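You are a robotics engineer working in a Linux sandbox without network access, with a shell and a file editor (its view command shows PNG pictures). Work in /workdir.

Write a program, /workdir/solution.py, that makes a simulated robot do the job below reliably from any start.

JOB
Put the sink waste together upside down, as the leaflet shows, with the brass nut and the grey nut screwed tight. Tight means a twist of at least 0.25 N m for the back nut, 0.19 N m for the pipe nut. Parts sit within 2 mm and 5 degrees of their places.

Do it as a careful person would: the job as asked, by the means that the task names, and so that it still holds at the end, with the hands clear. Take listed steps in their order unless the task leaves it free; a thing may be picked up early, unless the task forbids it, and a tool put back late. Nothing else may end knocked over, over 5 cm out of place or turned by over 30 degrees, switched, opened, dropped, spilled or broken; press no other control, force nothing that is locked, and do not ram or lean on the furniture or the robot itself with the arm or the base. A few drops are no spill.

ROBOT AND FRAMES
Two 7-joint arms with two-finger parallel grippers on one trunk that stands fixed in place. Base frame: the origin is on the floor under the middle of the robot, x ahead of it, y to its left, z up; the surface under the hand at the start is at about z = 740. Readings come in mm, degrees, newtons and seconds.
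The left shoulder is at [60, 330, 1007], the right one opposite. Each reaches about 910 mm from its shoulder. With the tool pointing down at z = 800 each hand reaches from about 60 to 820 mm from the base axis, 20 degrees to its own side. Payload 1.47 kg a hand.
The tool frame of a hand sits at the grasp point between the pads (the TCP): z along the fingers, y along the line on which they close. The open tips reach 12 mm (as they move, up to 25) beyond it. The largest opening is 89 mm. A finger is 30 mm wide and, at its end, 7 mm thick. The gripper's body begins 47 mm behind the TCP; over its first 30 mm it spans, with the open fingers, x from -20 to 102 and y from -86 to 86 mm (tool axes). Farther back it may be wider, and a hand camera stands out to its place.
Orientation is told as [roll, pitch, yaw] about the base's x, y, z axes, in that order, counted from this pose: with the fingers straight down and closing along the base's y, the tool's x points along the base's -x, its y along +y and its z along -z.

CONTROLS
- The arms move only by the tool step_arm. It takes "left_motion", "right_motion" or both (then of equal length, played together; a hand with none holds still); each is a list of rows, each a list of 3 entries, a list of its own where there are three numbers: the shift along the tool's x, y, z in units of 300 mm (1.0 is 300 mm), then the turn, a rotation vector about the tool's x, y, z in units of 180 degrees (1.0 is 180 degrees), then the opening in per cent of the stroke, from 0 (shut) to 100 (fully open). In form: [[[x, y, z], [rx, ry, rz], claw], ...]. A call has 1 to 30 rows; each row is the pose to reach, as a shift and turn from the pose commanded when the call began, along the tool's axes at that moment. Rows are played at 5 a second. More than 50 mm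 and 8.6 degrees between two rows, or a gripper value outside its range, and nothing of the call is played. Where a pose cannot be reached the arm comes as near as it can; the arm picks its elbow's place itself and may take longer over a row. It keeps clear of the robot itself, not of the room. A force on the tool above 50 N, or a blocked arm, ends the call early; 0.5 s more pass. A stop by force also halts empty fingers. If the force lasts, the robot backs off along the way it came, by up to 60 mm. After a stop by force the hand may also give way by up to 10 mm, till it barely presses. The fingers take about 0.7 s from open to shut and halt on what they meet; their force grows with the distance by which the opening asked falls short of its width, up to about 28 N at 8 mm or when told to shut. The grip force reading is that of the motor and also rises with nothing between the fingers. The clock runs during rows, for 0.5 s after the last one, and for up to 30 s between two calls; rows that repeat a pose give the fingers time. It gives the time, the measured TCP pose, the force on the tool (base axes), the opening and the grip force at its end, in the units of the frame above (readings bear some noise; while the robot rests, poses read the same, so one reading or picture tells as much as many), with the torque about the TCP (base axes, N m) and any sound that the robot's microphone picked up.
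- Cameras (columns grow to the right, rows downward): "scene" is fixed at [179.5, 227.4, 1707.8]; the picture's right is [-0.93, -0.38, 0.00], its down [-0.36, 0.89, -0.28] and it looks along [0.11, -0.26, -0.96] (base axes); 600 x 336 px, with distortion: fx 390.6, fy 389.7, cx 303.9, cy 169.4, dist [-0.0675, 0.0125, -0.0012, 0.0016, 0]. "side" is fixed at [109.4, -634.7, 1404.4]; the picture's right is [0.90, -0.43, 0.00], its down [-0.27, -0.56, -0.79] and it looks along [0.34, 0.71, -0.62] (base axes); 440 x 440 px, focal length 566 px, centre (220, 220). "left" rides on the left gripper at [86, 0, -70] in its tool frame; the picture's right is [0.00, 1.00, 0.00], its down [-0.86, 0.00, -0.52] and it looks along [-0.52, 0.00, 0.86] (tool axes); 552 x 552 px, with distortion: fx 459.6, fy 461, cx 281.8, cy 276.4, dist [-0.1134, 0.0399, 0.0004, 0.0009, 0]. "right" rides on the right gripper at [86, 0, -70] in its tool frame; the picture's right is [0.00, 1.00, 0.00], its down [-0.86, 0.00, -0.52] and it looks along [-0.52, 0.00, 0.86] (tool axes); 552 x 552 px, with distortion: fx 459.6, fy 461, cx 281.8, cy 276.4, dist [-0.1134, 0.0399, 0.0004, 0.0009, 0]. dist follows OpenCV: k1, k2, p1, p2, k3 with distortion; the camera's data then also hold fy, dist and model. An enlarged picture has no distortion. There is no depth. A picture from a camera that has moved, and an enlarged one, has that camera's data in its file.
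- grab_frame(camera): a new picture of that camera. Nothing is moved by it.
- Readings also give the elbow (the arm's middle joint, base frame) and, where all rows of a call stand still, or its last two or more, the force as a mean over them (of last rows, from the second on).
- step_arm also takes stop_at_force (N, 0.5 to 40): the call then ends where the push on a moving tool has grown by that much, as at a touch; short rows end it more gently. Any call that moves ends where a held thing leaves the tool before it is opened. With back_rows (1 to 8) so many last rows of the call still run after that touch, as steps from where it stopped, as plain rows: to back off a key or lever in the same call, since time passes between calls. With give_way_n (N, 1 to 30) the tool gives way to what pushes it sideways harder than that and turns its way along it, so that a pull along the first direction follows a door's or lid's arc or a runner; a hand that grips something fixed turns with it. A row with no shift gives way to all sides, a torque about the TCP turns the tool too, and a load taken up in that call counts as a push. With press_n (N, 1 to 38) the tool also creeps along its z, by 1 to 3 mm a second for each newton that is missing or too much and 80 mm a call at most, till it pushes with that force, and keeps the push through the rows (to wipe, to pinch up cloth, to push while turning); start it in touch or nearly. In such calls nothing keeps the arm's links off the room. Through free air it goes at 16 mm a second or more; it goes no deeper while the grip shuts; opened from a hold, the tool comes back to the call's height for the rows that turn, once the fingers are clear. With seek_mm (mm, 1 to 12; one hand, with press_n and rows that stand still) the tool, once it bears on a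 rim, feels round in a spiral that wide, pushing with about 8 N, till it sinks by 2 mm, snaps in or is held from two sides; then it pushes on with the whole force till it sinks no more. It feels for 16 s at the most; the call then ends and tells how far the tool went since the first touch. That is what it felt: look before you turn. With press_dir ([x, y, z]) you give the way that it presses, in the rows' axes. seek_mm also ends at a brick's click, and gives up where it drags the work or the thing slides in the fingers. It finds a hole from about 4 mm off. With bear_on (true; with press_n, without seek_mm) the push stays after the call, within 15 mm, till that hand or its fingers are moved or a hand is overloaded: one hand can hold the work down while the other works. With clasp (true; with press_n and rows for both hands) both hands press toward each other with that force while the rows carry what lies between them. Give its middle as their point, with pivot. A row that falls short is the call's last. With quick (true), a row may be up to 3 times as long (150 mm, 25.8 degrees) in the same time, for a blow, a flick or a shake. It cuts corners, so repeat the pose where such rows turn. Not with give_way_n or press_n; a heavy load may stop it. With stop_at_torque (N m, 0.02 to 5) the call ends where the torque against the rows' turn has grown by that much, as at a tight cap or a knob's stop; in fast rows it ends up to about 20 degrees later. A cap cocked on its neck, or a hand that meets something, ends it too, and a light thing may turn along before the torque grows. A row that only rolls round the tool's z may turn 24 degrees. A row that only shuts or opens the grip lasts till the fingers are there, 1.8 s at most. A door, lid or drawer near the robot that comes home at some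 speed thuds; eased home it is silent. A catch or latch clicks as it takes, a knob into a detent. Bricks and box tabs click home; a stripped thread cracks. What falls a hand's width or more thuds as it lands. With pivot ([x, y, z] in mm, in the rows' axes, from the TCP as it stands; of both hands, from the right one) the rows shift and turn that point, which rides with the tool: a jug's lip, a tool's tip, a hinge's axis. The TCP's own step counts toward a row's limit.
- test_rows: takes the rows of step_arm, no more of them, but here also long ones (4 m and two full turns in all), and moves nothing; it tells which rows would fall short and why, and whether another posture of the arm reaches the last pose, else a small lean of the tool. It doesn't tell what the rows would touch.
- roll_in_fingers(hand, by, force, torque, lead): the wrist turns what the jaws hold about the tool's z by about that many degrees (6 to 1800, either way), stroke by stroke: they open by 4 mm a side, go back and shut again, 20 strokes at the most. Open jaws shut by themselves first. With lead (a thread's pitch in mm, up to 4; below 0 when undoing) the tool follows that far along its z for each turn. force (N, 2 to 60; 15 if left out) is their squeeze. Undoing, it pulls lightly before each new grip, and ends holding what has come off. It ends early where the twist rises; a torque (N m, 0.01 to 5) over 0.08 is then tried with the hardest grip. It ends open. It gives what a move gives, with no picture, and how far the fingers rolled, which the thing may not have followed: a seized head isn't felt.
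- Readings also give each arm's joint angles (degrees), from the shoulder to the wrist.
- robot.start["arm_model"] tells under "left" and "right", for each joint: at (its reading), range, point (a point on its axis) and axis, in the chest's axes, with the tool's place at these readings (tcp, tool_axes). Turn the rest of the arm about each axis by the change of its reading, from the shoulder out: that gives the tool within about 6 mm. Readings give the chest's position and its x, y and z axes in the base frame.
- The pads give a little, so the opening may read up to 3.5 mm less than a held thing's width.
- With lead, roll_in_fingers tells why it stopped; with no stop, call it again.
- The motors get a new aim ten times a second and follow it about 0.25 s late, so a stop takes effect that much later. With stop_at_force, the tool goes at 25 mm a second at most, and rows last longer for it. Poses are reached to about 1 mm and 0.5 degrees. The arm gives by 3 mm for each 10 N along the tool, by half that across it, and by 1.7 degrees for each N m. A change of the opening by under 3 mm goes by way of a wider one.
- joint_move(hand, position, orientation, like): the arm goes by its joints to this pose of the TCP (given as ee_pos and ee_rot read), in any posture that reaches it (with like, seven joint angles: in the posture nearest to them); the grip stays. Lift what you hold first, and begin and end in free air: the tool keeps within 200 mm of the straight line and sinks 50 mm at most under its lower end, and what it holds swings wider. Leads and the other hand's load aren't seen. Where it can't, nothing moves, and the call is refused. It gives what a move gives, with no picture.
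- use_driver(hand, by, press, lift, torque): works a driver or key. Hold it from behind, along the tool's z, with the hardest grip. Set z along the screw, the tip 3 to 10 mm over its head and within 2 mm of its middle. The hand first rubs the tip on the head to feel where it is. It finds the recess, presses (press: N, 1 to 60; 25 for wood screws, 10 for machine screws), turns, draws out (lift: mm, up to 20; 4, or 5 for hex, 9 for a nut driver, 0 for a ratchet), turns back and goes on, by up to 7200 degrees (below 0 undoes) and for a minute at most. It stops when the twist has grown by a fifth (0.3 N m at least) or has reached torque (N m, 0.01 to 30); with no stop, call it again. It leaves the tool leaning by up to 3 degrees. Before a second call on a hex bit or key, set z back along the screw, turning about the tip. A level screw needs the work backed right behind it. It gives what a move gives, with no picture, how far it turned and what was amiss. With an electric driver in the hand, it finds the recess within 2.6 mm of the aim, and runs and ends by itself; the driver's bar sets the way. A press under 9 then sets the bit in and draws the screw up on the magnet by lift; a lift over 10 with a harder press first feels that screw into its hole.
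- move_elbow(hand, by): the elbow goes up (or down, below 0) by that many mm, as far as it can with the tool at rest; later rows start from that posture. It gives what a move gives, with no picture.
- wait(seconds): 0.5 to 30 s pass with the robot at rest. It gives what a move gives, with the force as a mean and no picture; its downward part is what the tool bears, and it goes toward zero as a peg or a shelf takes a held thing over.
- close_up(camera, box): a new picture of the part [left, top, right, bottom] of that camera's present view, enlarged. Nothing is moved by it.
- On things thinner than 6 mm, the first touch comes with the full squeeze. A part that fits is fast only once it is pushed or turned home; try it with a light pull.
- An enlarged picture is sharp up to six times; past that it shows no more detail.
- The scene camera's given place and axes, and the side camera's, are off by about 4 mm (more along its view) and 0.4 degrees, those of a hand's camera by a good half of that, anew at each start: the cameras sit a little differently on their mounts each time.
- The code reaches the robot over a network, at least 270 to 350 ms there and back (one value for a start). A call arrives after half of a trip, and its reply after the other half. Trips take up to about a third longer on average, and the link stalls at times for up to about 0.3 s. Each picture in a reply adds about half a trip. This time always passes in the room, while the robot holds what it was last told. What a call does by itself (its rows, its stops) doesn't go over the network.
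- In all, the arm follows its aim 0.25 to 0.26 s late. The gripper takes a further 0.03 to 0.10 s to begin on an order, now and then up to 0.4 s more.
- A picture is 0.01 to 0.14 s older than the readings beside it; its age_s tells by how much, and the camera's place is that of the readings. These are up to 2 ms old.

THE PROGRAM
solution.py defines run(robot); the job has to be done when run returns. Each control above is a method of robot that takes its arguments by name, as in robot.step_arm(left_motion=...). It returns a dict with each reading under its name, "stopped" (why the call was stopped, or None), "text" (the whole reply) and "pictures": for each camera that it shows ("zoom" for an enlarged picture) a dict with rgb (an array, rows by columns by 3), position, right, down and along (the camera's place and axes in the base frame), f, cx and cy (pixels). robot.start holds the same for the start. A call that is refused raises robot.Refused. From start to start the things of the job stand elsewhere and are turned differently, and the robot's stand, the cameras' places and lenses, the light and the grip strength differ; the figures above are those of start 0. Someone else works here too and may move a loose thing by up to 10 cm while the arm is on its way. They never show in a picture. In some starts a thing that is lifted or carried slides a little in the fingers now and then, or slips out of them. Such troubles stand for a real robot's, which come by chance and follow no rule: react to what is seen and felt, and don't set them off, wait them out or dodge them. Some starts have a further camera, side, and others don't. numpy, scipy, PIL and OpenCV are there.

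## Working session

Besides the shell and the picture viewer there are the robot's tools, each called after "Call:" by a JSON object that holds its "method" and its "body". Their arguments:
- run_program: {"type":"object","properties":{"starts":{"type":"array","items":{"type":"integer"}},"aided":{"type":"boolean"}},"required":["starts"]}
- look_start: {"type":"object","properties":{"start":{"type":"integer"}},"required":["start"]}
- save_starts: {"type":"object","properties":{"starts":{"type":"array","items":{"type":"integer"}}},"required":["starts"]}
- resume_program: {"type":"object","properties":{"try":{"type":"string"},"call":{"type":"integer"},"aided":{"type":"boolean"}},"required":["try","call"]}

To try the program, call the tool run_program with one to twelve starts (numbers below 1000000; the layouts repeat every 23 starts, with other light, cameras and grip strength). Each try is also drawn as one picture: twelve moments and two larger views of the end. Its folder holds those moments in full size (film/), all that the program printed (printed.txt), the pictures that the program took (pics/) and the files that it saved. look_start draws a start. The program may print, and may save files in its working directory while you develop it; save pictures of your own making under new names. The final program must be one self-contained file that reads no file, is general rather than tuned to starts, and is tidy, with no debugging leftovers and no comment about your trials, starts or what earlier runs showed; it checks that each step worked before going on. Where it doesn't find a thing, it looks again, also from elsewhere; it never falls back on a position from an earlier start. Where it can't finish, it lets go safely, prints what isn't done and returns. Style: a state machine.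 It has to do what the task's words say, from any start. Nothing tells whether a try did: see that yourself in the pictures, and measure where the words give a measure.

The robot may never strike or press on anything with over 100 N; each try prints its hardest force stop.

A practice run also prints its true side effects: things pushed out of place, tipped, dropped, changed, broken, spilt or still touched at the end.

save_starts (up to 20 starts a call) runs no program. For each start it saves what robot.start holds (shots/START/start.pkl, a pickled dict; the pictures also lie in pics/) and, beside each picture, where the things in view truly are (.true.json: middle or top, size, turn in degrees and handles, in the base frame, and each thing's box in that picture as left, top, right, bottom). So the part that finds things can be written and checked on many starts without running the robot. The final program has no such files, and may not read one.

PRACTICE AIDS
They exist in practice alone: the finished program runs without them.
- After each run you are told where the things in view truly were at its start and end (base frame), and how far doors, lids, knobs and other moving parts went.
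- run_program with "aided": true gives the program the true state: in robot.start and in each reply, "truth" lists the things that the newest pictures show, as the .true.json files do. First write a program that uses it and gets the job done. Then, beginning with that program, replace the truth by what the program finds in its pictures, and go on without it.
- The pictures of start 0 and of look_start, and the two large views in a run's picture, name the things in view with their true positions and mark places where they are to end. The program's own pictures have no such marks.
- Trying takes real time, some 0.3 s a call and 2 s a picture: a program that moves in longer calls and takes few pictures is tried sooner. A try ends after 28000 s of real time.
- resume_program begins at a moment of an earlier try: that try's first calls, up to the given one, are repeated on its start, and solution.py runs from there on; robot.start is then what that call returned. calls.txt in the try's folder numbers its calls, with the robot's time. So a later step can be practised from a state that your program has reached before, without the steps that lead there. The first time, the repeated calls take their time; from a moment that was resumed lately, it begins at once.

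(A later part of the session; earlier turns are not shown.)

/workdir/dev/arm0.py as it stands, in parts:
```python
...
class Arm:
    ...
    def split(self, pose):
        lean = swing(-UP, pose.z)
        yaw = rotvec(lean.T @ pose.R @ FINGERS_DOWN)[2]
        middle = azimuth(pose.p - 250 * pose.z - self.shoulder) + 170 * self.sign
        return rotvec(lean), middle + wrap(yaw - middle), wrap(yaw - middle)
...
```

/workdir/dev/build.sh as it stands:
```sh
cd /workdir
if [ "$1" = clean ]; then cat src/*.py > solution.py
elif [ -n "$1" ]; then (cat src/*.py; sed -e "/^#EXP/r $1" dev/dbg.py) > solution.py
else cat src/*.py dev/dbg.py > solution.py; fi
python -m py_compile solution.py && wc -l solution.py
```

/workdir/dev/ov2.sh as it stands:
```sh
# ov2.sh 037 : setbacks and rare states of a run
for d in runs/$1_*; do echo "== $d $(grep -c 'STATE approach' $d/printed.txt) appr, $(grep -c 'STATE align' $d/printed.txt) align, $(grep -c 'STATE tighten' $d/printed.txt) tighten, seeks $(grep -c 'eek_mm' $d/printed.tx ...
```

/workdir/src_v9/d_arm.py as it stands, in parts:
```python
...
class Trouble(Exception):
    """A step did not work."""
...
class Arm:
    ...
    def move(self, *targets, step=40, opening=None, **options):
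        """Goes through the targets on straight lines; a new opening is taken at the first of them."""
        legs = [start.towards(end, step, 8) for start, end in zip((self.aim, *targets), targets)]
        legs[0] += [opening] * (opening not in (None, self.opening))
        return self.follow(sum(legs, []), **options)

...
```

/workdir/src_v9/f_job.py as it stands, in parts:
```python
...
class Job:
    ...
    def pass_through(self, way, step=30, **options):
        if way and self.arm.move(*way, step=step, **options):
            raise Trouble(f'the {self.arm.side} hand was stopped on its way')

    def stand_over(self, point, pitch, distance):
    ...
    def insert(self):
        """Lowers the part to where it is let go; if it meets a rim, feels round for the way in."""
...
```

```bash
cd /workdir && cat src/a_geom.py | head -40; cat src/b_model.py
```

```text
"""Puts the sink waste together upside down, in the order of the leaflet.

Lengths are in mm, angles in degrees, forces in N and torques in N m.
"""
import copy
import math
from collections import namedtuple
from functools import lru_cache, partial
from itertools import product

import cv2
import numpy as np
from scipy.ndimage import maximum_filter1d
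from scipy.spatial.transform import Rotation

# ---------------------------------------------------------------- geometry

UP = np.array([0.0, 0.0, 1.0])
FINGERS_DOWN = np.diag([-1.0, 1.0, -1.0])


def unit(v):
    return v / np.maximum(np.linalg.norm(v, axis=-1, keepdims=True), 1e-9)


def turn(vector):
    """Matrix of a rotation vector in degrees."""
    return cv2.Rodrigues(np.radians(vector, dtype=float))[0]


def cross(a, b):
    return np.array([a[1] * b[2] - a[2] * b[1], a[2] * b[0] - a[0] * b[2], a[0] * b[1] - a[1] * b[0]])


def rotvec(matrix):
    return Rotation.from_matrix(matrix).as_rotvec(degrees=True)


def angle_between(a, b):
    return math.degrees(math.atan2(math.hypot(*cross(a, b)), a @ b))
# ---------------------------------------------------------------- the parts

class Part:
    """A round part, given by its section: (radius, height) corners, anticlockwise.

    colour is the middle and the spread of (log red/green, log blue/green, log brightness).
    width is what the pads take, and grips are heights of the fingertips above the foot, the best first.
    seat is the height of its foot above that of the waste in the finished stack, and drop how far
    above its place it is let go, at least and at most. faint are the corners that show as no edge.
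    """

    def __init__(self, name, section, colour, width, grips, seat, drop=(0, 2), faint=()):
        self.name, self.width, self.grips, self.seat, self.drop = name, width, grips, seat, drop
        self.opening = width + 16
        self.gaps = width, self.opening
        self.section = np.array(section, float)
        self.colour = np.array(colour, float)
        self.radius, self.height = self.section.max(0)
        self.shoulders = np.array([c for c in self.section if (self.section >= c).all(1).sum() == 1])
        self.rims = np.delete(self.section, list(faint), 0)
        self.faces = [(a, b) for a, b in zip(self.section, np.roll(self.section, -1, 0))
                      if np.linalg.norm(b - a) > 1.75]
        mask = np.zeros((int(self.height * 10) + 21, int(self.radius * 10) + 21), np.uint8)
        cv2.fillPoly(mask, [np.round(self.section * 10 + [0, 10]).astype(np.int32)], 1)
        self.solid = cv2.erode(mask, np.ones((5, 5), np.uint8)) > 0
        self.skin, self.normals = self.surface()
        self.sketches = {}

    def middle(self, pose):
        return pose.p + pose.z * self.height / 2

    def top(self, pose):
        return pose.p + pose.z * self.height

    def centred(self, middle, axis):
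        return Pose.along(middle - axis * self.height / 2, axis)

    def lowest(self, pose):
        """The height of the part's lowest point."""
        r, z = self.section.T
        return pose.p[2] + (z * pose.z[2] - r * np.hypot(*pose.z[:2])).min()

    def highest(self, pose):
        r, z = self.section.T
        return pose.p[2] + (z * pose.z[2] + r * np.hypot(*pose.z[:2])).max()

    def points(self, pose):
        return pose.to_world(self.skin)

    def distance(self, pose, points):
        """How near the points come to the part, taken as solid."""
        x, y, z = pose.to_local(points).T
        r, top = self.shoulders.T[:, :, None]
        return np.maximum(np.maximum(np.hypot(x, y) - r, z - top), -z).min()

    def grip(self, height, yaw, pitch):
        """The tool's pose, in the part's frame, when it holds the part."""
        axes, depth = tool_axes(yaw, pitch), 10 * abs(np.sin(np.radians(pitch)))
        touch = UP * (height + depth * np.cos(np.radians(pitch)))
        return Pose(touch - axes[:, 2] * (tip_reach(self.width) - depth), axes)

    def hides(self, points, eye):
        """Which points the part hides from the eye (all in the part's own frame)."""
        bound = np.hypot(self.radius, self.height / 2)
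        ray, to_middle = unit(eye - points), UP * self.height / 2 - points
        ahead = (to_middle * ray).sum(1)
        near = ((to_middle ** 2).sum(1) - ahead ** 2 < bound ** 2) & (ahead > -bound)
        start = points[near] + ray[near] * np.maximum(ahead[near] - bound, 0)[:, None]
        reach = np.r_[np.arange(0.4, 4, 0.4), np.arange(4, 2 * bound, 1.2)].astype(np.float32)
        x, y, z = np.float32(start.T[:, :, None]) + np.float32(ray[near].T[:, :, None]) * reach
        i = np.clip(z * 10 + 10.5, 0, self.solid.shape[0] - 1).astype(int)
        j = np.minimum(np.sqrt(x * x + y * y) * 10 + 0.5, self.solid.shape[1] - 1).astype(int)
        near[near] = self.solid[i, j].any(1)
        return near

    def edges(self, eye):
        """Points and tangents of the rims and outlines that an eye in the xz plane sees."""
        points, tangents = [], []
        for r, z in self.rims:
            t = np.linspace(0, 2 * np.pi, int(np.pi * r), endpoint=False) + z
            points.append(np.c_[r * np.cos(t), r * np.sin(t), z + 0 * t])
            tangents.append(np.c_[-np.sin(t), np.cos(t), 0 * t])
        for a, b in self.faces:
            dr, dz = unit(b - a)
            cosine = (dz * a[0] + dr * (eye[2] - a[1])) / (dz * eye[0] + 1e-6)
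            if dz > 0.8 and abs(cosine) < 0.9:
                r, z = np.linspace(a, b, int(b[1] - a[1]) + 3)[1:-1].T
                for t in np.arccos(cosine) * np.array([-1, 1]):
                    points.append(np.c_[r * np.cos(t), r * np.sin(t), z])
                    tangents.append(np.tile([dr * np.cos(t), dr * np.sin(t), dz], (len(r), 1)))
        points, tangents = np.vstack(points), np.vstack(tangents)
        seen = ~self.hides(points, eye)
        return points[seen], tangents[seen]

    def surface(self):
        """Points spread over the part's faces, with their normals."""
        points, normals = [], []
        for a, b in self.faces:
            dr, dz = unit(b - a)
            count = int(np.linalg.norm(b - a) / 4) + 1
            for r, z in a + (b - a) * (np.arange(count)[:, None] + 0.5) / count:
                t = np.linspace(0, 2 * np.pi, int(np.pi * r / 2), endpoint=False) + z
                points.append(np.c_[r * np.cos(t), r * np.sin(t), z + 0 * t])
                normals.append(np.c_[dz * np.cos(t), dz * np.sin(t), 0 * t - dr])
        return np.vstack(points), np.vstack(normals)

    def sketch(self, pose, eye):
        """Edge points, their tangents and points on the faces, as the eye sees the part."""
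        towards = eye - self.middle(pose)
        slant = 2 * round(angle_between(pose.z, towards) / 2)
        distance = 1.2 ** round(math.log(math.hypot(*towards), 1.2))
        if (slant, distance) not in self.sketches:
            eye = turn([0, slant, 0]) @ UP * distance + UP * self.height / 2
            faces = self.skin[(unit(eye - self.skin) * self.normals).sum(1) > 0.3]
            self.sketches[slant, distance] = *self.edges(eye), spread(faces[~self.hides(faces, eye)], 120)
        side = cross(pose.z, towards + 1e-3 * pose.R[:, 0])
        axes = np.array([cross(side, pose.z), side, pose.z * math.hypot(*side)]) / math.hypot(*side)
        points, tangents, faces = self.sketches[slant, distance]
        return pose.p + points @ axes, tangents @ axes, pose.p + faces @ axes


def washer(thickness):
    return [(26.4, 0), (33.5, 0), (34, .5), (34, thickness - .5), (33.5, thickness), (26.4, thickness),
            (25.6, thickness - .8), (25.6, .8)]


CHROME = (-0.02, 0.09, 4.8), (0.15, 0.13, 0.8)
BLACK = (-0.04, 0.12, 4.05), (0.1, 0.1, 0.5)
RED = (0.69, -0.13, 5.1), (0.15, 0.15, 0.5)
BRASS = (0.22, -0.8, 4.7), (0.15, 0.3, 0.8)
BLUE = (-0.6, 0.6, 5.0), (0.2, 0.15, 0.7)
WHITE = (-0.04, 0.07, 5.15), (0.12, 0.12, 0.6)
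GREY = (-0.08, 0.15, 4.75), (0.13, 0.12, 0.55)
GREEN = (-0.75, -0.29, 4.6), (0.25, 0.16, 0.7)

WASTE = Part('sink waste', [
    (20, 0), (36.5, 0), (37, .5), (37, 2.5), (36.5, 3), (24.5, 3), (24.5, 12), (25, 12), (25, 25.2), (24.2, 26),
    (20.3, 26), (20.3, 34), (21, 34), (21, 45.2), (20.15, 46), (17.15, 46), (16.25, 45.1), (16.25, 26), (20, 26)],
    CHROME, width=50, grips=(12,), seat=0, faint=(0, 1, 6, 7, 11, 12, 18))
RUBBER = Part('rubber washer', washer(5), BLACK, width=68, grips=(-2, 0, 1.3), seat=3, drop=(3, 10))
FIBRE = Part('fibre washer', washer(4), RED, width=68, grips=(-2, 0, 1.3), seat=8, drop=(3, 10))
BACK_NUT = Part('back nut', [
    (26.4, 0), (33.5, 0), (34, .5), (34, 2), (33.5, 2.5), (30.5, 2.5), (30.5, 14.5), (30.2, 15), (26.4, 15),
    (25.4, 14), (25.4, 1)], BRASS, width=62, grips=(5.5, 9.5), seat=12, faint=(5, 6))
SEAL = Part('collar seal', [
    (12.9, 0), (15.3, 0), (15.9, .6), (15.9, 7), (19.8, 7), (20.3, 7.5), (20.3, 14.5), (19.8, 15), (13.7, 15),
    (12.9, 14.2)], BLUE, width=40.6, grips=(8.5, 10), seat=39, drop=(0, 4))
PIPE = Part('tail pipe', [
    (10.2, 0), (11.9, 0), (12.5, .6), (12.5, 7), (20, 7), (20.3, 7.4), (20.3, 9.6), (20, 10), (16, 10), (16, 94.5),
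    (15.5, 95), (13.7, 95), (13, 94.2), (13, 10), (9.5, 10), (9.5, .7)],
    WHITE, width=32, grips=(62, 48, 75, 35), seat=47.5, faint=(13, 14))
PIPE_NUT = Part('pipe nut', [
    (22.3, 0), (26.2, 0), (26.5, .5), (26.5, 25.5), (26.2, 26), (17.2, 26), (16.4, 25.2), (16.4, 23), (21.5, 23),
    (21.5, .8)], GREY, width=53, grips=(12, 17), seat=35.2, drop=(3, 32), faint=(1, 3))
TRAP_NUT = Part('trap nut', [
    (17.2, 0), (26.2, 0), (26.5, .5), (26.5, 19.5), (26.2, 20), (22.4, 20), (21.55, 19.2), (21.55, 3), (17.2, 3),
    (16.4, 2.2), (16.4, .8)], WHITE, width=53, grips=(10, 13), seat=61.2, drop=(3, 25), faint=(1, 3))
CONE = Part('cone seal', [(17, 0), (20.3, 0), (20.9, .6), (20.9, 8), (19.05, 14), (16.25, 14), (16.25, .8)],
            GREEN, width=41.8, grips=(2.5, 4, 6.5), seat=64.6, drop=(3, 25), faint=(1, 3))
PARTS = [WASTE, RUBBER, FIBRE, BACK_NUT, SEAL, PIPE, PIPE_NUT, TRAP_NUT, CONE]
WASHERS = RUBBER, FIBRE

# start is the height at which a nut meets its thread, twist what counts as tight. The hand takes it
# at the height grip, with a pitch that keeps the palm off the pipe, and presses it down while it
# tightens, so that the loose waste does not turn along.
Thread = namedtuple('Thread', 'start lead twist grip pitch press')
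THREADS = {BACK_NUT: Thread(21, 2.4, 0.25, 5.5, 0, 37), PIPE_NUT: Thread(44, 2.3, 0.19, 12, 43, 35)}

# ---------------------------------------------------------------- the hand

FULL_GAP = 89.0
CAMERA = Pose(np.array([86.0, 0, -70]), np.array([[0, -0.855, -0.518], [1, 0, 0], [0, -0.518, 0.855]]))


def tip_reach(gap):
    """How far the fingertips reach beyond the TCP."""
    return np.sqrt(55 ** 2 - (gap / 2 - 8) ** 2) - 30


def finger_boxes(gap):
    """Lower and upper corners, in the tool's frame, of boxes round the two fingers."""
    tip, boxes = tip_reach(gap), []
    for front, back, inner, outer in ((0, 5, 0, 9), (5, 40, 0, 14), (40, 52, 0, 26), (52, 85, 0, 42)):
        for y in (gap / 2 + np.array([inner, outer]), -gap / 2 - np.array([outer, inner])):
            boxes.append([(-15.5, y[0], tip - back), (15.5, y[1], tip - front)])
    return np.array(boxes)


def box_skin(low, high, spacing):
    """Points on the faces of a box."""
    grid = np.stack(np.meshgrid(*(np.linspace(a, b, int((b - a) / spacing) + 2) for a, b in zip(low, high))), -1)
    return grid[((grid == low) | (grid == high)).any(-1)]


HAND_BODY = np.vstack([
    box_skin((-22, -50, -60), (22, 50, -48), 12), box_skin((-26, -50, -90), (26, 50, -60), 18),
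    box_skin((-52, -16, -120), (-25, 16, -84), 18), box_skin((25, -10, -135), (80, 10, -92), 20),
    box_skin((79, -14, -98), (107, 14, -68), 15),
    *(ring(40 if z < 160 else 52, 12) - UP * z for z in range(100, 301, 25))])


@lru_cache(maxsize=None)
def hand_skin(*gaps):
    """Points on the wrist and the hand, with the fingers at each of the gaps, in the tool's frame."""
    return np.vstack([HAND_BODY] + [box_skin(low, high, 11) for gap in gaps for low, high in finger_boxes(gap)])
```

```bash
cd /workdir && grep -l "leant" runs/*/printed.txt; sh dev/ov2.sh 036 | cut -c1-200 | head -90
```

```text
runs/036_start140/printed.txt
== runs/036_start140 28 appr, 15 align, 2 tighten, seeks 3       5 STATE find_part       2 STATE set_down 
EXP drops ['cone seal', 'tail pipe', 'back nut', 'trap nut'] flips ['collar seal', 'pipe nut']
Setback: the fingers did not close on the fibre washer
Setback: the fingers did not close on the fibre washer
EXP DROP back nut row 8 of 11 height 64
Setback: dropped on purpose
EXP DROP tail pipe row 11 of 18 height 32
Setback: dropped on purpose
Setback: the tail pipe sticks on its way down
EXP DROP trap nut row 17 of 21 height 160
Setback: dropped on purpose
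Setback: the hand met something over the trap nut
Setback: the hand met something over the trap nut
Setback: the hand met something over the trap nut
Setback: the hand met something over the trap nut
Setback: the hand met something over the trap nut
Setback: the hand met something over the trap nut
Setback: the hand met something over the trap nut
Setback: the hand met something over the trap nut
Setback: the hand met something over the trap nut
EXP DROP cone seal row 17 of 24 height 96
Setback: dropped on purpose
      1 heard: thud
      1 the left forearm leant on something, up to 12 N
      1 the left forearm leant on something, up to 13 N
      3 the left forearm leant on something, up to 14 N
      1 the left forearm leant on something, up to 17 N
      1 the left forearm leant on something, up to 18 N
      5 the left forearm leant on something, up to 20 N
      1 the left forearm leant on something, up to 21 N
      1 the left forearm leant on something, up to 23 N
      1 the left forearm leant on something, up to 4 N
      1 the left forearm leant on something, up to 56 N
      2 the left forearm leant on something, up to 57 N
      3 the left forearm leant on something, up to 58 N
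      1 the left forearm leant on something, up to 59 N
      2 the left forearm leant on something, up to 66 N
      2 the left forearm leant on something, up to 8 N
== runs/036_start141 25 appr, 17 align, 2 tighten, seeks 1       8 STATE find_part      10 STATE make_room       4 STATE set_down 
EXP drops ['tail pipe', 'fibre washer', 'rubber washer', 'collar seal'] flips ['cone seal', 'trap nut', 'pipe nut', 'back nut']
EXP DROP rubber washer row 14 of 15 height 64
Setback: dropped on purpose
EXP DROP fibre washer row 9 of 14 height 40
Setback: dropped on purpose
EXP FLIP back nut right [616.   -9.5 772.4] [ 8.4 -3.4 -4.2] [ 44.7  45.5   0.  101.1 -94.6  56.3 142.7]
EXP DROP collar seal row 11 of 15 height 63
Setback: dropped on purpose
EXP DROP tail pipe row 10 of 17 height 30
Setback: dropped on purpose
Setback: the tail pipe is not to be seen in the fingers
Setback: the tail pipe is not to be seen in the fingers
Setback: the right hand was stopped on its way
Setback: there is no way to take the cone seal
Setback: there is no way to take the cone seal
Setback: there is no way to take the cone seal
Setback: there is no way to take the cone seal
Setback: there is no way to take the cone seal
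Setback: there is no way to take the cone seal
Setback: there is no way to take the cone seal
Setback: there is no way to take the cone seal
Setback: there is no way to take the cone seal
Setback: there is no way to take the cone seal
Not done: the cone seal is not on
== runs/036_start142 15 appr, 15 align, 2 tighten, seeks 1       7 STATE find_part       3 STATE set_down       1 STATE shake_down 
EXP drops ['rubber washer', 'collar seal', 'tail pipe', 'trap nut'] flips ['pipe nut', 'back nut', 'cone seal']
EXP DROP rubber washer row 8 of 15 height 33
Setback: dropped on purpose
EXP FLIP back nut right [414.8  91.8 772.5] [ 8.4 -3.4 -4.2] [ 71.   42.8   0.  105.8 -74.   70.3 146.5]
EXP DROP collar seal row 9 of 12 height 64
Setback: dropped on purpose
EXP DROP tail pipe row 6 of 12 height 38
Setback: dropped on purpose
EXP DROP trap nut row 16 of 24 height 112
Setback: dropped on purpose
      1 heard: thud
== runs/036_start143 16 appr, 13 align, 2 tighten, seeks 2       5 STATE find_part       1 STATE set_down 
EXP drops ['tail pipe', 'rubber washer', 'trap nut', 'fibre washer'] flips ['cone seal', 'collar seal', 'back nut', 'pipe nut']
EXP DROP rubber washer row 15 of 15 height 62
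Setback: dropped on purpose
EXP DROP fibre washer row 8 of 14 height 43
Setback: dropped on purpose
EXP FLIP back nut right [372.9  91.7 772.7] [ 7.3 -5.4 -4.2] [ 75.6  48.6   0.   94.5 -57.6  82.6 146. ]
REFUSED joint_move {'hand': 'right', 'position': array([373.,  92., 919.]), 'orientation': array([ -0.,  65., 143.]), 'like': array([ 77.,  32.,   0.,
Setback: joint_move was refused: it found no way there; nothing moved
EXP DROP tail pipe row 10 of 15 height 40
Setback: dropped on purpose
EXP DROP trap nut row 21 of 21 height 161
Setback: dropped on purpose
      1 heard: thud
== runs/036_start144 15 appr, 14 align, 2 tighten, seeks 2       6 STATE find_part       3 STATE set_down 
```

```bash
cd /workdir && python - <<'E'
import sys; sys.path.insert(0,'dev'); from ed import *
sub(F,"""        if way and self.arm.move(*way, step=step, **options):
            raise Trouble(f'the {self.arm.side} hand was stopped on its way')
""","""        stopped = way and self.arm.move(*way, step=step, **options)
        if stopped:
            load = f'the {self.part.name}' if self.grip else 'the hand'
            raise Trouble(f'moving {load}: {stopped.split(";")[0]}')
""")
E
sh dev/build.sh && python dev/lint.py
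```

```text
1896 solution.py
UNDEFINED self in top
UNDEFINED pose in top
unused globals ['run']
unknown attributes ['R', '_replace', 'p', 'pitch', 'score']
unused attributes ['__getattr__', '__init__', '__matmul__', 'g', 'way']
long lines [1839, 1849, 1855, 1865, 1866, 1874, 1876]
```

Call:
{"method": "run_program", "body": {"starts": [164,165,166,167,168,169,170,171,172,173,174,175]}}

```text
start 164: the program ran to its end; ended at 796 s after 324 calls; force stops 0; side effects: none; picture: runs/038_start164/film.png
truly, at the start (base frame, mm): rubber washer middle [630.0, 75.0, 758.0], turned -90.0 degrees; fibre washer middle [535.0, 75.0, 758.0], turned -90.0 degrees; collar seal middle [473.0, -38.0, 753.0], turned -99.0 degrees; tail pipe middle [491.0, -299.0, 795.0], turned -62.0 degrees; trap nut middle [670.0, -111.0, 758.0], turned 9.0 degrees; cone seal middle [695.0, -302.0, 752.0], turned -81.0 degrees; back nut middle [625.0, -13.0, 755.0], turned -90.0 degrees; pipe nut middle [467.0, -141.0, 758.0], turned 103.0 degrees; teal cloth middle [583.0, 234.0, 758.0]; sink waste middle [580.0, -110.0, 771.0], turned -90.0 degrees; parts board middle [580.0, -110.0, 748.0], turned -90.0 degrees
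truly, at the end (base frame, mm): rubber washer middle [581.0, -107.0, 753.0], turned 95.0 degrees; fibre washer middle [581.0, -106.0, 758.0], turned 111.0 degrees; collar seal middle [581.0, -106.0, 794.0], turned 95.0 degrees; tail pipe middle [581.0, -107.0, 843.0], turned -166.0 degrees; trap nut middle [581.0, -107.0, 819.0], turned 25.0 degrees; cone seal middle [581.0, -107.0, 820.0], turned -82.0 degrees; back nut middle [581.0, -107.0, 767.0], turned 150.0 degrees; pipe nut middle [581.0, -107.0, 796.0], turned 89.0 degrees; divider middle [590.0, -650.0, 774.0], turned 0.0 degrees
                                                                                                                                                                                                                                                                                                                                                                                                                                                                                                                                                                                                                                                                                                                                                                                                                                                                                                                                                                                                                                                                                                                                                                                                                                                                                                                                                                                                                                                                                                                                                                                                                                                                                                                                                                                                                                                                       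                                                                                                                                                                                                                                                                                                                                                                                                                                                                                                                                                                                                                                                                                                
END t 796.1 stack 9 tight 2

start 165: the program ran to its end; ended at 769 s after 333 calls; force stops 0; side effects: none; picture: runs/038_start165/film.png
truly, at the start (base frame, mm): rubber washer middle [430.0, 175.0, 758.0], turned -90.0 degrees; fibre washer middle [335.0, 175.0, 758.0], turned -90.0 degrees; collar seal middle [283.0, -49.0, 755.0], turned 109.0 degrees; tail pipe middle [464.0, -54.0, 795.0], turned 36.0 degrees; trap nut middle [468.0, -202.0, 758.0], turned -66.0 degrees; cone seal middle [351.0, -162.0, 755.0], turned -26.0 degrees; back nut middle [425.0, 87.0, 755.0], turned -90.0 degrees; pipe nut middle [262.0, -176.0, 758.0], turned 13.0 degrees; teal cloth middle [383.0, 334.0, 758.0]; linen tray middle [480.0, -390.0, 763.0], turned -90.0 degrees; sink waste middle [380.0, -10.0, 771.0], turned -90.0 degrees; parts board middle [380.0, -10.0, 748.0], turned -90.0 degrees; leaflet middle [660.0, -45.0, 873.0], turned -95.0 degrees; orange towel middle [624.0, 346.0, 760.0]; divider middle [390.0, -550.0, 774.0], turned 0.0 degrees
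truly, at the end (base frame, mm): rubber washer middle [379.0, -12.0, 753.0], turned -88.0 degrees; fibre washer middle [381.0, -12.0, 758.0], turned -95.0 degrees; collar seal middle [380.0, -11.0, 794.0], turned 64.0 degrees; tail pipe middle [381.0, -11.0, 843.0], turned 19.0 degrees; trap nut middle [381.0, -11.0, 819.0], turned -93.0 degrees; cone seal middle [381.0, -11.0, 820.0], turned 3.0 degrees; back nut middle [380.0, -11.0, 767.0], turned -102.0 degrees; pipe nut middle [380.0, -11.0, 796.0], turned 57.0 degrees; divider middle [390.0, -550.0, 774.0], turned 0.0 degrees; divider middle [390.0, -595.0, 774.0], turned 0.0 degrees; divider middle [390.0, -640.0, 774.0], turned 0.0 degrees; slotted block middle [390.0, -595.0, 749.0], turned 0.0 degrees; teal cloth middle [383.0, 334.0, 758.0]; linen tray middle [480.0, -390.0, 763.0], turned -90.0 degrees
                                                                                                                                                                                                                                                                                                                                                                                                                                                                                                                                                                                                                                                                                                                                                                                                                                                                                                                                                                                                                                                                                                                                                                                                                                                                                                                                                                                                                                                                                                                                                                                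                                                                                                                                                                                                                                                                                                                                                                                                                                                                                                                                                                                                                                                                                                                                                                                                                                                                                                                                                                                       
END t 769.0 stack 9 tight 2

start 166: the program ran to its end; ended at 713 s after 288 calls; force stops 0; side effects: none; picture: runs/038_start166/film.png
truly, at the start (base frame, mm): rubber washer middle [430.0, 175.0, 758.0], turned -90.0 degrees; fibre washer middle [335.0, 175.0, 758.0], turned -90.0 degrees; collar seal middle [296.0, 6.0, 755.0], turned -117.0 degrees; tail pipe middle [229.0, -109.0, 787.0], turned -88.0 degrees; trap nut middle [416.0, -185.0, 758.0], turned 88.0 degrees; cone seal middle [269.0, -198.0, 752.0], turned 151.0 degrees; back nut middle [380.0, 85.0, 755.0], turned 16.0 degrees; pipe nut middle [484.0, -97.0, 760.0], turned 145.0 degrees; sink waste middle [380.0, -10.0, 771.0], turned -90.0 degrees; leaflet middle [643.0, -41.0, 873.0], turned -88.0 degrees; parts board middle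 [380.0, -10.0, 748.0], turned -90.0 degrees; linen tray middle [480.0, -390.0, 763.0], turned -90.0 degrees; teal cloth middle [383.0, 334.0, 758.0]; orange towel middle [624.0, 346.0, 760.0]
truly, at the end (base frame, mm): rubber washer middle [383.0, -12.0, 753.0], turned -165.0 degrees; fibre washer middle [383.0, -12.0, 758.0], turned -120.0 degrees; collar seal middle [383.0, -11.0, 794.0], turned -134.0 degrees; tail pipe middle [383.0, -11.0, 843.0], turned -74.0 degrees; trap nut middle [383.0, -11.0, 819.0], turned 102.0 degrees; cone seal middle [383.0, -11.0, 820.0], turned -161.0 degrees; back nut middle [383.0, -11.0, 767.0], turned -21.0 degrees; pipe nut middle [383.0, -11.0, 796.0], turned 131.0 degrees; divider middle [390.0, -550.0, 774.0], turned 0.0 degrees; divider middle [390.0, -595.0, 774.0], turned 0.0 degrees; divider middle [390.0, -640.0, 774.0], turned 0.0 degrees; slotted block middle [390.0, -595.0, 749.0], turned 0.0 degrees; teal cloth middle [383.0, 334.0, 758.0]; linen tray middle [480.0, -390.0, 763.0], turned -90.0 degrees
                                                                                                                                                                                                                                                                                                                                                                                                                                                                                                                                                                                                                                                                                                                                                                                                                                                                                                                                                                                                                                                                                                                                                                                                                                                                                                                                                                       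                                                                                                                                                                                                                                                                                                                                                                                                                                                                                                                                                                                                                                                                                                                                                                                                                                                                                                                                                                                                                                                                                                                                                                                                
END t 713.2 stack 9 tight 2

start 167: the program ran to its end; ended at 773 s after 316 calls; force stops 0; side effects: none; picture: runs/038_start167/film.png
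truly, at the start (base frame, mm): rubber washer middle [430.0, 225.0, 758.0], turned -90.0 degrees; fibre washer middle [335.0, 225.0, 758.0], turned -90.0 degrees; collar seal middle [433.0, 140.0, 755.0], turned -101.0 degrees; tail pipe middle [524.0, -31.0, 758.0], turned 98.0 degrees; trap nut middle [393.0, -157.0, 758.0], turned -175.0 degrees; cone seal middle [310.0, -177.0, 755.0], turned -38.0 degrees; back nut middle [262.0, 55.0, 753.0], turned -46.0 degrees; pipe nut middle [305.0, -73.0, 761.0], turned -112.0 degrees; teal cloth middle [383.0, 384.0, 758.0]; sink waste middle [380.0, 40.0, 771.0], turned -90.0 degrees; parts board middle [380.0, 40.0, 748.0], turned -90.0 degrees; leaflet middle [665.0, 40.0, 873.0], turned -82.0 degrees; orange towel middle [624.0, 396.0, 760.0]; linen tray middle [480.0, -340.0, 763.0], turned -90.0 degrees
truly, at the end (base frame, mm): rubber washer middle [380.0, 43.0, 753.0], turned -127.0 degrees; fibre washer middle [381.0, 43.0, 758.0], turned -113.0 degrees; collar seal middle [381.0, 43.0, 794.0], turned -100.0 degrees; tail pipe middle [381.0, 43.0, 843.0], turned 140.0 degrees; trap nut middle [380.0, 43.0, 819.0], turned -131.0 degrees; cone seal middle [381.0, 43.0, 820.0], turned 8.0 degrees; back nut middle [381.0, 43.0, 767.0], turned -121.0 degrees; pipe nut middle [381.0, 43.0, 796.0], turned -143.0 degrees; divider middle [390.0, -500.0, 774.0], turned 0.0 degrees; divider middle [390.0, -545.0, 774.0], turned 0.0 degrees; divider middle [390.0, -590.0, 774.0], turned 0.0 degrees; slotted block middle [390.0, -545.0, 749.0], turned 0.0 degrees; teal cloth middle [383.0, 384.0, 758.0]; linen tray middle [484.0, -338.0, 763.0], turned -90.0 degrees
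                                                                                                                                                                                                                                                                                                                                                                                                                                                                                                                                                                                                                                                                                                                                                                                                                                                                                                                                                                                                                                                                                                                                                                                                                                                                                                                                                                                                                                                                                                                                                                                                                                                                                                                                                                                                                                                                                                                                                                                                                                                                                                                                                                                                                                                                                                                                                                                                                                                                                                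                                                                       
END t 772.4 stack 9 tight 2

start 168: the program ran to its end; ended at 827 s after 353 calls; force stops 0; side effects: none; picture: runs/038_start168/film.png
truly, at the start (base frame, mm): rubber washer middle [480.0, 225.0, 758.0], turned -90.0 degrees; fibre washer middle [385.0, 225.0, 758.0], turned -90.0 degrees; collar seal middle [344.0, 125.0, 755.0], turned 178.0 degrees; tail pipe middle [268.0, -50.0, 758.0], turned 95.0 degrees; trap nut middle [522.0, -163.0, 758.0], turned 131.0 degrees; cone seal middle [433.0, -79.0, 755.0], turned -74.0 degrees; back nut middle [535.0, 93.0, 755.0], turned 177.0 degrees; pipe nut middle [308.0, -122.0, 757.0], turned -177.0 degrees; teal cloth middle [433.0, 384.0, 758.0]; sink waste middle [430.0, 40.0, 771.0], turned -90.0 degrees; orange towel middle [674.0, 396.0, 760.0]; parts board middle [430.0, 40.0, 748.0], turned -90.0 degrees; leaflet middle [696.0, 17.0, 873.0], turned -93.0 degrees; linen tray middle [530.0, -340.0, 763.0], turned -90.0 degrees
truly, at the end (base frame, mm): rubber washer middle [433.0, 44.0, 753.0], turned 118.0 degrees; fibre washer middle [434.0, 44.0, 758.0], turned 132.0 degrees; collar seal middle [433.0, 44.0, 794.0], turned 124.0 degrees; tail pipe middle [433.0, 44.0, 843.0], turned 91.0 degrees; trap nut middle [432.0, 44.0, 819.0], turned -164.0 degrees; cone seal middle [433.0, 44.0, 820.0], turned -34.0 degrees; back nut middle [433.0, 44.0, 767.0], turned 23.0 degrees; pipe nut middle [433.0, 44.0, 796.0], turned -177.0 degrees; divider middle [440.0, -500.0, 774.0], turned 0.0 degrees; divider middle [440.0, -545.0, 774.0], turned 0.0 degrees; divider middle [440.0, -590.0, 774.0],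 turned 0.0 degrees; slotted block middle [440.0, -545.0, 749.0], turned 0.0 degrees; teal cloth middle [433.0, 384.0, 758.0]; linen tray middle [530.0, -340.0, 763.0], turned -90.0 degrees
                                                                                                                                                                                                                                                                                                                                                                                                                                                                                                                                                                                                                                                                                                                                                                                                                                                                                                                                                                                                                                                                                                                                                                                                                                                                                                                                                                                                                                                                                                                                                                                                                                                                                                                                                                                                                                                                                                                                                                                                                                                                                                                                                                                                                                                                                                  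                                                                                                                                                                                                                                                                     
END t 826.5 stack 9 tight 2

start 169: the program ran to its end; ended at 718 s after 287 calls; force stops 0; side effects: none; picture: runs/038_start169/film.png
truly, at the start (base frame, mm): rubber washer middle [580.0, 125.0, 758.0], turned -90.0 degrees; fibre washer middle [485.0, 125.0, 758.0], turned -90.0 degrees; collar seal middle [410.0, -95.0, 748.0], turned 102.0 degrees; tail pipe middle [392.0, -256.0, 787.0], turned 144.0 degrees; trap nut middle [615.0, -163.0, 758.0], turned 151.0 degrees; cone seal middle [405.0, -182.0, 747.0], turned 146.0 degrees; back nut middle [624.0, -47.0, 755.0], turned 72.0 degrees; pipe nut middle [396.0, 21.0, 753.0], turned -51.0 degrees; sink waste middle [530.0, -60.0, 771.0], turned -90.0 degrees; parts board middle [530.0, -60.0, 748.0], turned -90.0 degrees; teal cloth middle [533.0, 284.0, 758.0]; linen tray middle [630.0, -440.0, 763.0], turned -90.0 degrees; leaflet middle [806.0, -67.0, 873.0], turned -88.0 degrees
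truly, at the end (base frame, mm): rubber washer middle [529.0, -61.0, 753.0], turned 81.0 degrees; fibre washer middle [530.0, -61.0, 758.0], turned 125.0 degrees; collar seal middle [529.0, -61.0, 794.0], turned -47.0 degrees; tail pipe middle [529.0, -61.0, 843.0], turned -2.0 degrees; trap nut middle [530.0, -60.0, 819.0], turned 166.0 degrees; cone seal middle [530.0, -60.0, 820.0], turned 176.0 degrees; back nut middle [530.0, -61.0, 767.0], turned -123.0 degrees; pipe nut middle [530.0, -61.0, 796.0], turned 176.0 degrees; divider middle [540.0, -600.0, 774.0], turned 0.0 degrees; divider middle [540.0, -645.0, 774.0], turned 0.0 degrees; divider middle [540.0, -690.0, 774.0], turned 0.0 degrees; slotted block middle [540.0, -645.0, 749.0], turned 0.0 degrees
                                                                                                                                                                                                                                                                                                                                                                                                                                                                                                                                                                                                                                                                                                                                                                                                                                                                                                                                                                                                                                                                                                                                                                                                                                                                                                                                                                                                                                                                                                                                                                                                                                                                                      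                                                                                                                                                                                                                                                                                                                                                                                                                                                                                                                                                                                                                                                                                                                                                                                                                                                                                 
END t 717.9 stack 9 tight 2

start 170: the program ran to its end; ended at 724 s after 307 calls; force stops 0; side effects: none; picture: runs/038_start170/film.png
truly, at the start (base frame, mm): rubber washer middle [430.0, 175.0, 758.0], turned -90.0 degrees; fibre washer middle [335.0, 175.0, 758.0], turned -90.0 degrees; collar seal middle [302.0, 83.0, 755.0], turned 29.0 degrees; tail pipe middle [364.0, -143.0, 795.0], turned 138.0 degrees; trap nut middle [454.0, -222.0, 758.0], turned 103.0 degrees; cone seal middle [364.0, -210.0, 755.0], turned 5.0 degrees; back nut middle [293.0, -47.0, 755.0], turned 93.0 degrees; pipe nut middle [275.0, -171.0, 760.0], turned -117.0 degrees; sink waste middle [380.0, -10.0, 771.0], turned -90.0 degrees; linen tray middle [480.0, -390.0, 763.0], turned -90.0 degrees; leaflet middle [675.0, -12.0, 873.0], turned -103.0 degrees; parts board middle [380.0, -10.0, 748.0], turned -90.0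 degrees; teal cloth middle [383.0, 334.0, 758.0]; orange towel middle [624.0, 346.0, 760.0]; divider middle [390.0, -550.0, 774.0], turned 0.0 degrees
truly, at the end (base frame, mm): rubber washer middle [381.0, -4.0, 753.0], turned -140.0 degrees; fibre washer middle [382.0, -5.0, 758.0], turned -135.0 degrees; collar seal middle [381.0, -5.0, 794.0], turned -25.0 degrees; tail pipe middle [381.0, -5.0, 843.0], turned 110.0 degrees; trap nut middle [382.0, -4.0, 819.0], turned 60.0 degrees; cone seal middle [381.0, -5.0, 820.0], turned 38.0 degrees; back nut middle [381.0, -5.0, 767.0], turned 72.0 degrees; pipe nut middle [381.0, -5.0, 796.0], turned -117.0 degrees; divider middle [390.0, -550.0, 774.0], turned 0.0 degrees; divider middle [390.0, -595.0, 774.0], turned 0.0 degrees; divider middle [390.0, -640.0, 774.0], turned 0.0 degrees; slotted block middle [390.0, -595.0, 749.0], turned 0.0 degrees; teal cloth middle [383.0, 334.0, 758.0]; linen tray middle [480.0, -390.0, 763.0], turned -90.0 degrees
                                                                                                                                                                                                                                                                                                                                                                                                                                                                                                                                                                                                                                                                                                                                                                                                                                                                                                                                                                                                                                                                                                                                                                                                                                                                                                                                                                                                                            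                                                                                                                                                                                                                                                                                                                                                                                                                                                                                                                                                                                                                                                                                                                                                                                                                                                                                                                                                                                                                                                                                                                                           
END t 724.3 stack 9 tight 2

start 171: the program ran to its end; ended at 739 s after 301 calls; force stops 0; side effects: none; picture: runs/038_start171/film.png
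truly, at the start (base frame, mm): rubber washer middle [480.0, 175.0, 758.0], turned -90.0 degrees; fibre washer middle [385.0, 175.0, 758.0], turned -90.0 degrees; collar seal middle [535.0, 54.0, 754.0], turned 39.0 degrees; tail pipe middle [276.0, -164.0, 758.0], turned -87.0 degrees; trap nut middle [425.0, -203.0, 758.0], turned 81.0 degrees; cone seal middle [322.0, 13.0, 753.0], turned -40.0 degrees; back nut middle [509.0, -115.0, 755.0], turned 69.0 degrees; pipe nut middle [508.0, -233.0, 761.0], turned -174.0 degrees; sink waste middle [430.0, -10.0, 771.0], turned -90.0 degrees; parts board middle [430.0, -10.0, 748.0], turned -90.0 degrees; leaflet middle [698.0, -32.0, 873.0], turned -92.0 degrees; teal cloth middle [433.0, 334.0, 758.0]; linen tray middle [530.0, -390.0, 763.0], turned -90.0 degrees; orange towel middle [674.0, 346.0, 760.0]
truly, at the end (base frame, mm): rubber washer middle [431.0, -6.0, 753.0], turned -177.0 degrees; fibre washer middle [431.0, -5.0, 758.0], turned 152.0 degrees; collar seal middle [431.0, -6.0, 794.0], turned -42.0 degrees; tail pipe middle [431.0, -6.0, 843.0], turned -135.0 degrees; trap nut middle [432.0, -7.0, 819.0], turned 64.0 degrees; cone seal middle [431.0, -7.0, 820.0], turned 25.0 degrees; back nut middle [431.0, -6.0, 767.0], turned 20.0 degrees; pipe nut middle [431.0, -6.0, 796.0], turned 111.0 degrees; divider middle [440.0, -550.0, 774.0], turned 0.0 degrees; divider middle [440.0, -595.0, 774.0], turned 0.0 degrees; divider middle [440.0, -640.0, 774.0], turned 0.0 degrees; slotted block middle [440.0, -595.0, 749.0], turned 0.0 degrees; teal cloth middle [433.0, 334.0, 758.0]; linen tray middle [530.0, -390.0, 763.0], turned -90.0 degrees
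                                                                                                                                                                                                                                                                                                                                                                                                                                                                                                                                                                                                                                                                                                                                                                                                                                                                                                                                                                                                                                                                                                                                                                                                                                                                                                                                                                                                                                                                                                                                                                                                                                                                                                                                                                                                                                                                                                                                                                                                                                                                                                                                                                                                                                                                                                                                                                                                                                                                                                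                                                                       
END t 738.4 stack 9 tight 2

start 172: the program ran to its end; ended at 699 s after 277 calls; force stops 0; side effects: none; picture: runs/038_start172/film.png
truly, at the start (base frame, mm): rubber washer middle [480.0, 225.0, 758.0], turned -90.0 degrees; fibre washer middle [385.0, 225.0, 758.0], turned -90.0 degrees; collar seal middle [306.0, 12.0, 747.0], turned -159.0 degrees; tail pipe middle [424.0, -131.0, 795.0], turned -29.0 degrees; trap nut middle [289.0, -93.0, 750.0], turned -171.0 degrees; cone seal middle [534.0, -167.0, 754.0], turned -173.0 degrees; back nut middle [475.0, 137.0, 755.0], turned -90.0 degrees; pipe nut middle [357.0, 143.0, 761.0], turned -13.0 degrees; teal cloth middle [433.0, 384.0, 758.0]; sink waste middle [430.0, 40.0, 771.0], turned -90.0 degrees; parts board middle [430.0, 40.0, 748.0], turned -90.0 degrees; orange towel middle [674.0, 396.0, 760.0]; leaflet middle [717.0, 24.0, 873.0], turned -84.0 degrees; linen tray middle [530.0, -340.0, 763.0], turned -90.0 degrees
truly, at the end (base frame, mm): rubber washer middle [433.0, 42.0, 753.0], turned -179.0 degrees; fibre washer middle [433.0, 42.0, 758.0], turned -180.0 degrees; collar seal middle [432.0, 42.0, 794.0], turned 162.0 degrees; tail pipe middle [432.0, 42.0, 843.0], turned -54.0 degrees; trap nut middle [431.0, 42.0, 819.0], turned -127.0 degrees; cone seal middle [432.0, 42.0, 820.0], turned -160.0 degrees; back nut middle [431.0, 42.0, 767.0], turned -154.0 degrees; pipe nut middle [431.0, 42.0, 796.0], turned -53.0 degrees; divider middle [440.0, -500.0, 774.0], turned 0.0 degrees; divider middle [440.0, -545.0, 774.0], turned 0.0 degrees; divider middle [440.0, -590.0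, 774.0], turned 0.0 degrees; slotted block middle [440.0, -545.0, 749.0], turned 0.0 degrees; teal cloth middle [433.0, 384.0, 758.0]; linen tray middle [530.0, -340.0, 763.0], turned -90.0 degrees
                                                                                                                                                                                                                                                                                                                                                                                                                                                                                                                                                                                                                                                                                                                                                                                                                                                                                                                                                                                                                                                                                                                                                                                                                                                                                                                                                                                                                                                                                                                                                                                                                                                                                                                                                                                                                                                                                                                                                                                                                                                                                                                                                                                                                                                                                         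                                                                                                                                                                                                                                                                              
END t 698.8 stack 9 tight 2

start 173: the program ran to its end; ended at 829 s after 341 calls; force stops 0; side effects: none; picture: runs/038_start173/film.png
truly, at the start (base frame, mm): rubber washer middle [430.0, 175.0, 758.0], turned -90.0 degrees; fibre washer middle [335.0, 175.0, 758.0], turned -90.0 degrees; collar seal middle [330.0, 90.0, 755.0], turned -90.0 degrees; tail pipe middle [346.0, -192.0, 795.0], turned 81.0 degrees; trap nut middle [466.0, -28.0, 758.0], turned -58.0 degrees; cone seal middle [290.0, 20.0, 755.0], turned 100.0 degrees; back nut middle [425.0, 87.0, 755.0], turned -90.0 degrees; pipe nut middle [269.0, -214.0, 759.0], turned 145.0 degrees; sink waste middle [380.0, -10.0, 771.0], turned -90.0 degrees; leaflet middle [664.0, -2.0, 873.0], turned -86.0 degrees; parts board middle [380.0, -10.0, 748.0], turned -90.0 degrees; teal cloth middle [383.0, 334.0, 758.0]; orange towel middle [624.0, 346.0, 760.0]; linen tray middle [480.0, -390.0, 763.0], turned -90.0 degrees
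truly, at the end (base frame, mm): rubber washer middle [381.0, -9.0, 753.0], turned -142.0 degrees; fibre washer middle [381.0, -9.0, 758.0], turned -119.0 degrees; collar seal middle [382.0, -10.0, 794.0], turned -132.0 degrees; tail pipe middle [382.0, -10.0, 843.0], turned 100.0 degrees; trap nut middle [382.0, -10.0, 819.0], turned -43.0 degrees; cone seal middle [382.0, -10.0, 820.0], turned 101.0 degrees; back nut middle [382.0, -10.0, 767.0], turned -161.0 degrees; pipe nut middle [382.0, -10.0, 796.0], turned 151.0 degrees; divider middle [390.0, -550.0, 774.0], turned 0.0 degrees; divider middle [390.0, -595.0, 774.0], turned 0.0 degrees; divider middle [390.0, -640.0, 774.0], turned 0.0 degrees; slotted block middle [390.0, -595.0, 749.0], turned 0.0 degrees; teal cloth middle [383.0, 334.0, 758.0]; linen tray middle [480.0, -390.0, 763.0], turned -90.0 degrees
                                                                                                                                                                                                                                                                                                                                                                                                                                                                                                                                                                                                                                                                                                                                                                                                                                                                                                                                                                                                                                                                                                                                                                                                                                                                                                                                                                                                                                                                                                                                                                          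                                                                                                                                                                                                                                                                                                                                                                                                                                                                                                                                                                                                                                                                                                                                                                                                                                                                                                                                                                                             
END t 829.1 stack 9 tight 2

start 174: the program ran to its end; ended at 738 s after 304 calls; force stops 0; side effects: none; picture: runs/038_start174/film.png
truly, at the start (base frame, mm): rubber washer middle [430.0, 175.0, 758.0], turned -90.0 degrees; fibre washer middle [335.0, 175.0, 758.0], turned -90.0 degrees; collar seal middle [240.0, 38.0, 747.0], turned -147.0 degrees; tail pipe middle [372.0, -111.0, 795.0], turned -144.0 degrees; trap nut middle [245.0, -207.0, 750.0], turned -90.0 degrees; cone seal middle [368.0, -180.0, 755.0], turned 28.0 degrees; back nut middle [425.0, 87.0, 755.0], turned -90.0 degrees; pipe nut middle [297.0, -67.0, 761.0], turned 10.0 degrees; teal cloth middle [383.0, 334.0, 758.0]; sink waste middle [380.0, -10.0, 771.0], turned -90.0 degrees; parts board middle [380.0,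 -10.0, 748.0], turned -90.0 degrees; orange towel middle [624.0, 346.0, 760.0]; leaflet middle [652.0, -16.0, 873.0], turned -97.0 degrees; linen tray middle [480.0, -390.0, 763.0], turned -90.0 degrees
truly, at the end (base frame, mm): rubber washer middle [378.0, -11.0, 753.0], turned 141.0 degrees; fibre washer middle [377.0, -10.0, 758.0], turned -174.0 degrees; collar seal middle [379.0, -10.0, 794.0], turned 176.0 degrees; tail pipe middle [379.0, -10.0, 843.0], turned -164.0 degrees; trap nut middle [379.0, -10.0, 819.0], turned -44.0 degrees; cone seal middle [379.0, -10.0, 820.0], turned 20.0 degrees; back nut middle [379.0, -10.0, 767.0], turned 148.0 degrees; pipe nut middle [379.0, -10.0, 796.0], turned 1.0 degrees; divider middle [390.0, -550.0, 774.0], turned 0.0 degrees; divider middle [390.0, -595.0, 774.0], turned 0.0 degrees; divider middle [390.0, -640.0, 774.0], turned 0.0 degrees; slotted block middle [390.0, -595.0, 749.0], turned 0.0 degrees; teal cloth middle [383.0, 334.0, 758.0]; linen tray middle [480.0, -390.0, 763.0], turned -90.0 degrees
                                                                                                                                                                                                                                                                                                                                                                                                                                                                                                                                                                                                                                                                                                                                                                                                                                                                                                                                                                                                                                                                                                                                                                                                                                                                                                                                                                 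                                                                                                                                                                                                                                                                                                                                                                                                                                                                                                                                                                                                                                                                                                                                                                                                                                                                                                                                                                                                                                                                                                                                                                                                      
END t 737.5 stack 9 tight 2

start 175: the program ran to its end; ended at 760 s after 309 calls; force stops 0; side effects: none; picture: runs/038_start175/film.png
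truly, at the start (base frame, mm): rubber washer middle [480.0, 225.0, 758.0], turned -90.0 degrees; fibre washer middle [385.0, 225.0, 758.0], turned -90.0 degrees; collar seal middle [289.0, 62.0, 747.0], turned -91.0 degrees; tail pipe middle [284.0, -12.0, 787.0], turned 87.0 degrees; trap nut middle [499.0, -102.0, 758.0], turned 69.0 degrees; cone seal middle [292.0, -120.0, 747.0], turned 86.0 degrees; back nut middle [475.0, 137.0, 755.0], turned -90.0 degrees; pipe nut middle [404.0, -47.0, 761.0], turned -64.0 degrees; teal cloth middle [433.0, 384.0, 758.0]; sink waste middle [430.0, 40.0, 771.0], turned -90.0 degrees; parts board middle [430.0, 40.0, 748.0], turned -90.0 degrees; orange towel middle [674.0, 396.0, 760.0]; leaflet middle [703.0, 36.0, 873.0], turned -87.0 degrees; linen tray middle [530.0, -340.0, 763.0], turned -90.0 degrees
truly, at the end (base frame, mm): rubber washer middle [428.0, 44.0, 753.0], turned -172.0 degrees; fibre washer middle [429.0, 43.0, 758.0], turned -112.0 degrees; collar seal middle [429.0, 43.0, 794.0], turned -140.0 degrees; tail pipe middle [430.0, 43.0, 843.0], turned 85.0 degrees; trap nut middle [430.0, 42.0, 819.0], turned 103.0 degrees; cone seal middle [430.0, 42.0, 820.0], turned 158.0 degrees; back nut middle [429.0, 43.0, 767.0], turned -147.0 degrees; pipe nut middle [429.0, 43.0, 796.0], turned -82.0 degrees; divider middle [440.0, -500.0, 774.0], turned 0.0 degrees; divider middle [440.0, -545.0, 774.0], turned 0.0 degrees; divider middle [440.0, -590.0, 774.0], turned 0.0 degrees; slotted block middle [440.0, -545.0, 749.0], turned 0.0 degrees; teal cloth middle [433.0, 384.0, 758.0]; linen tray middle [530.0, -340.0, 763.0], turned -90.0 degrees
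                                                                                                                                                                                                                                                                                                                                                                                                                                                                                                                                                                                                                                                                                                                                                                                                                                                                                                                                                                                                                                                                                                                                                                                                                                                                                                                                                                                                                                                                                                                                                                                                                                                                                                                                                                                                                                                                                                                                                                                                                                                                                                                                                                                                                                                                                                                                                                                                                                                                                                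                                                                       
END t 759.7 stack 9 tight 2
```

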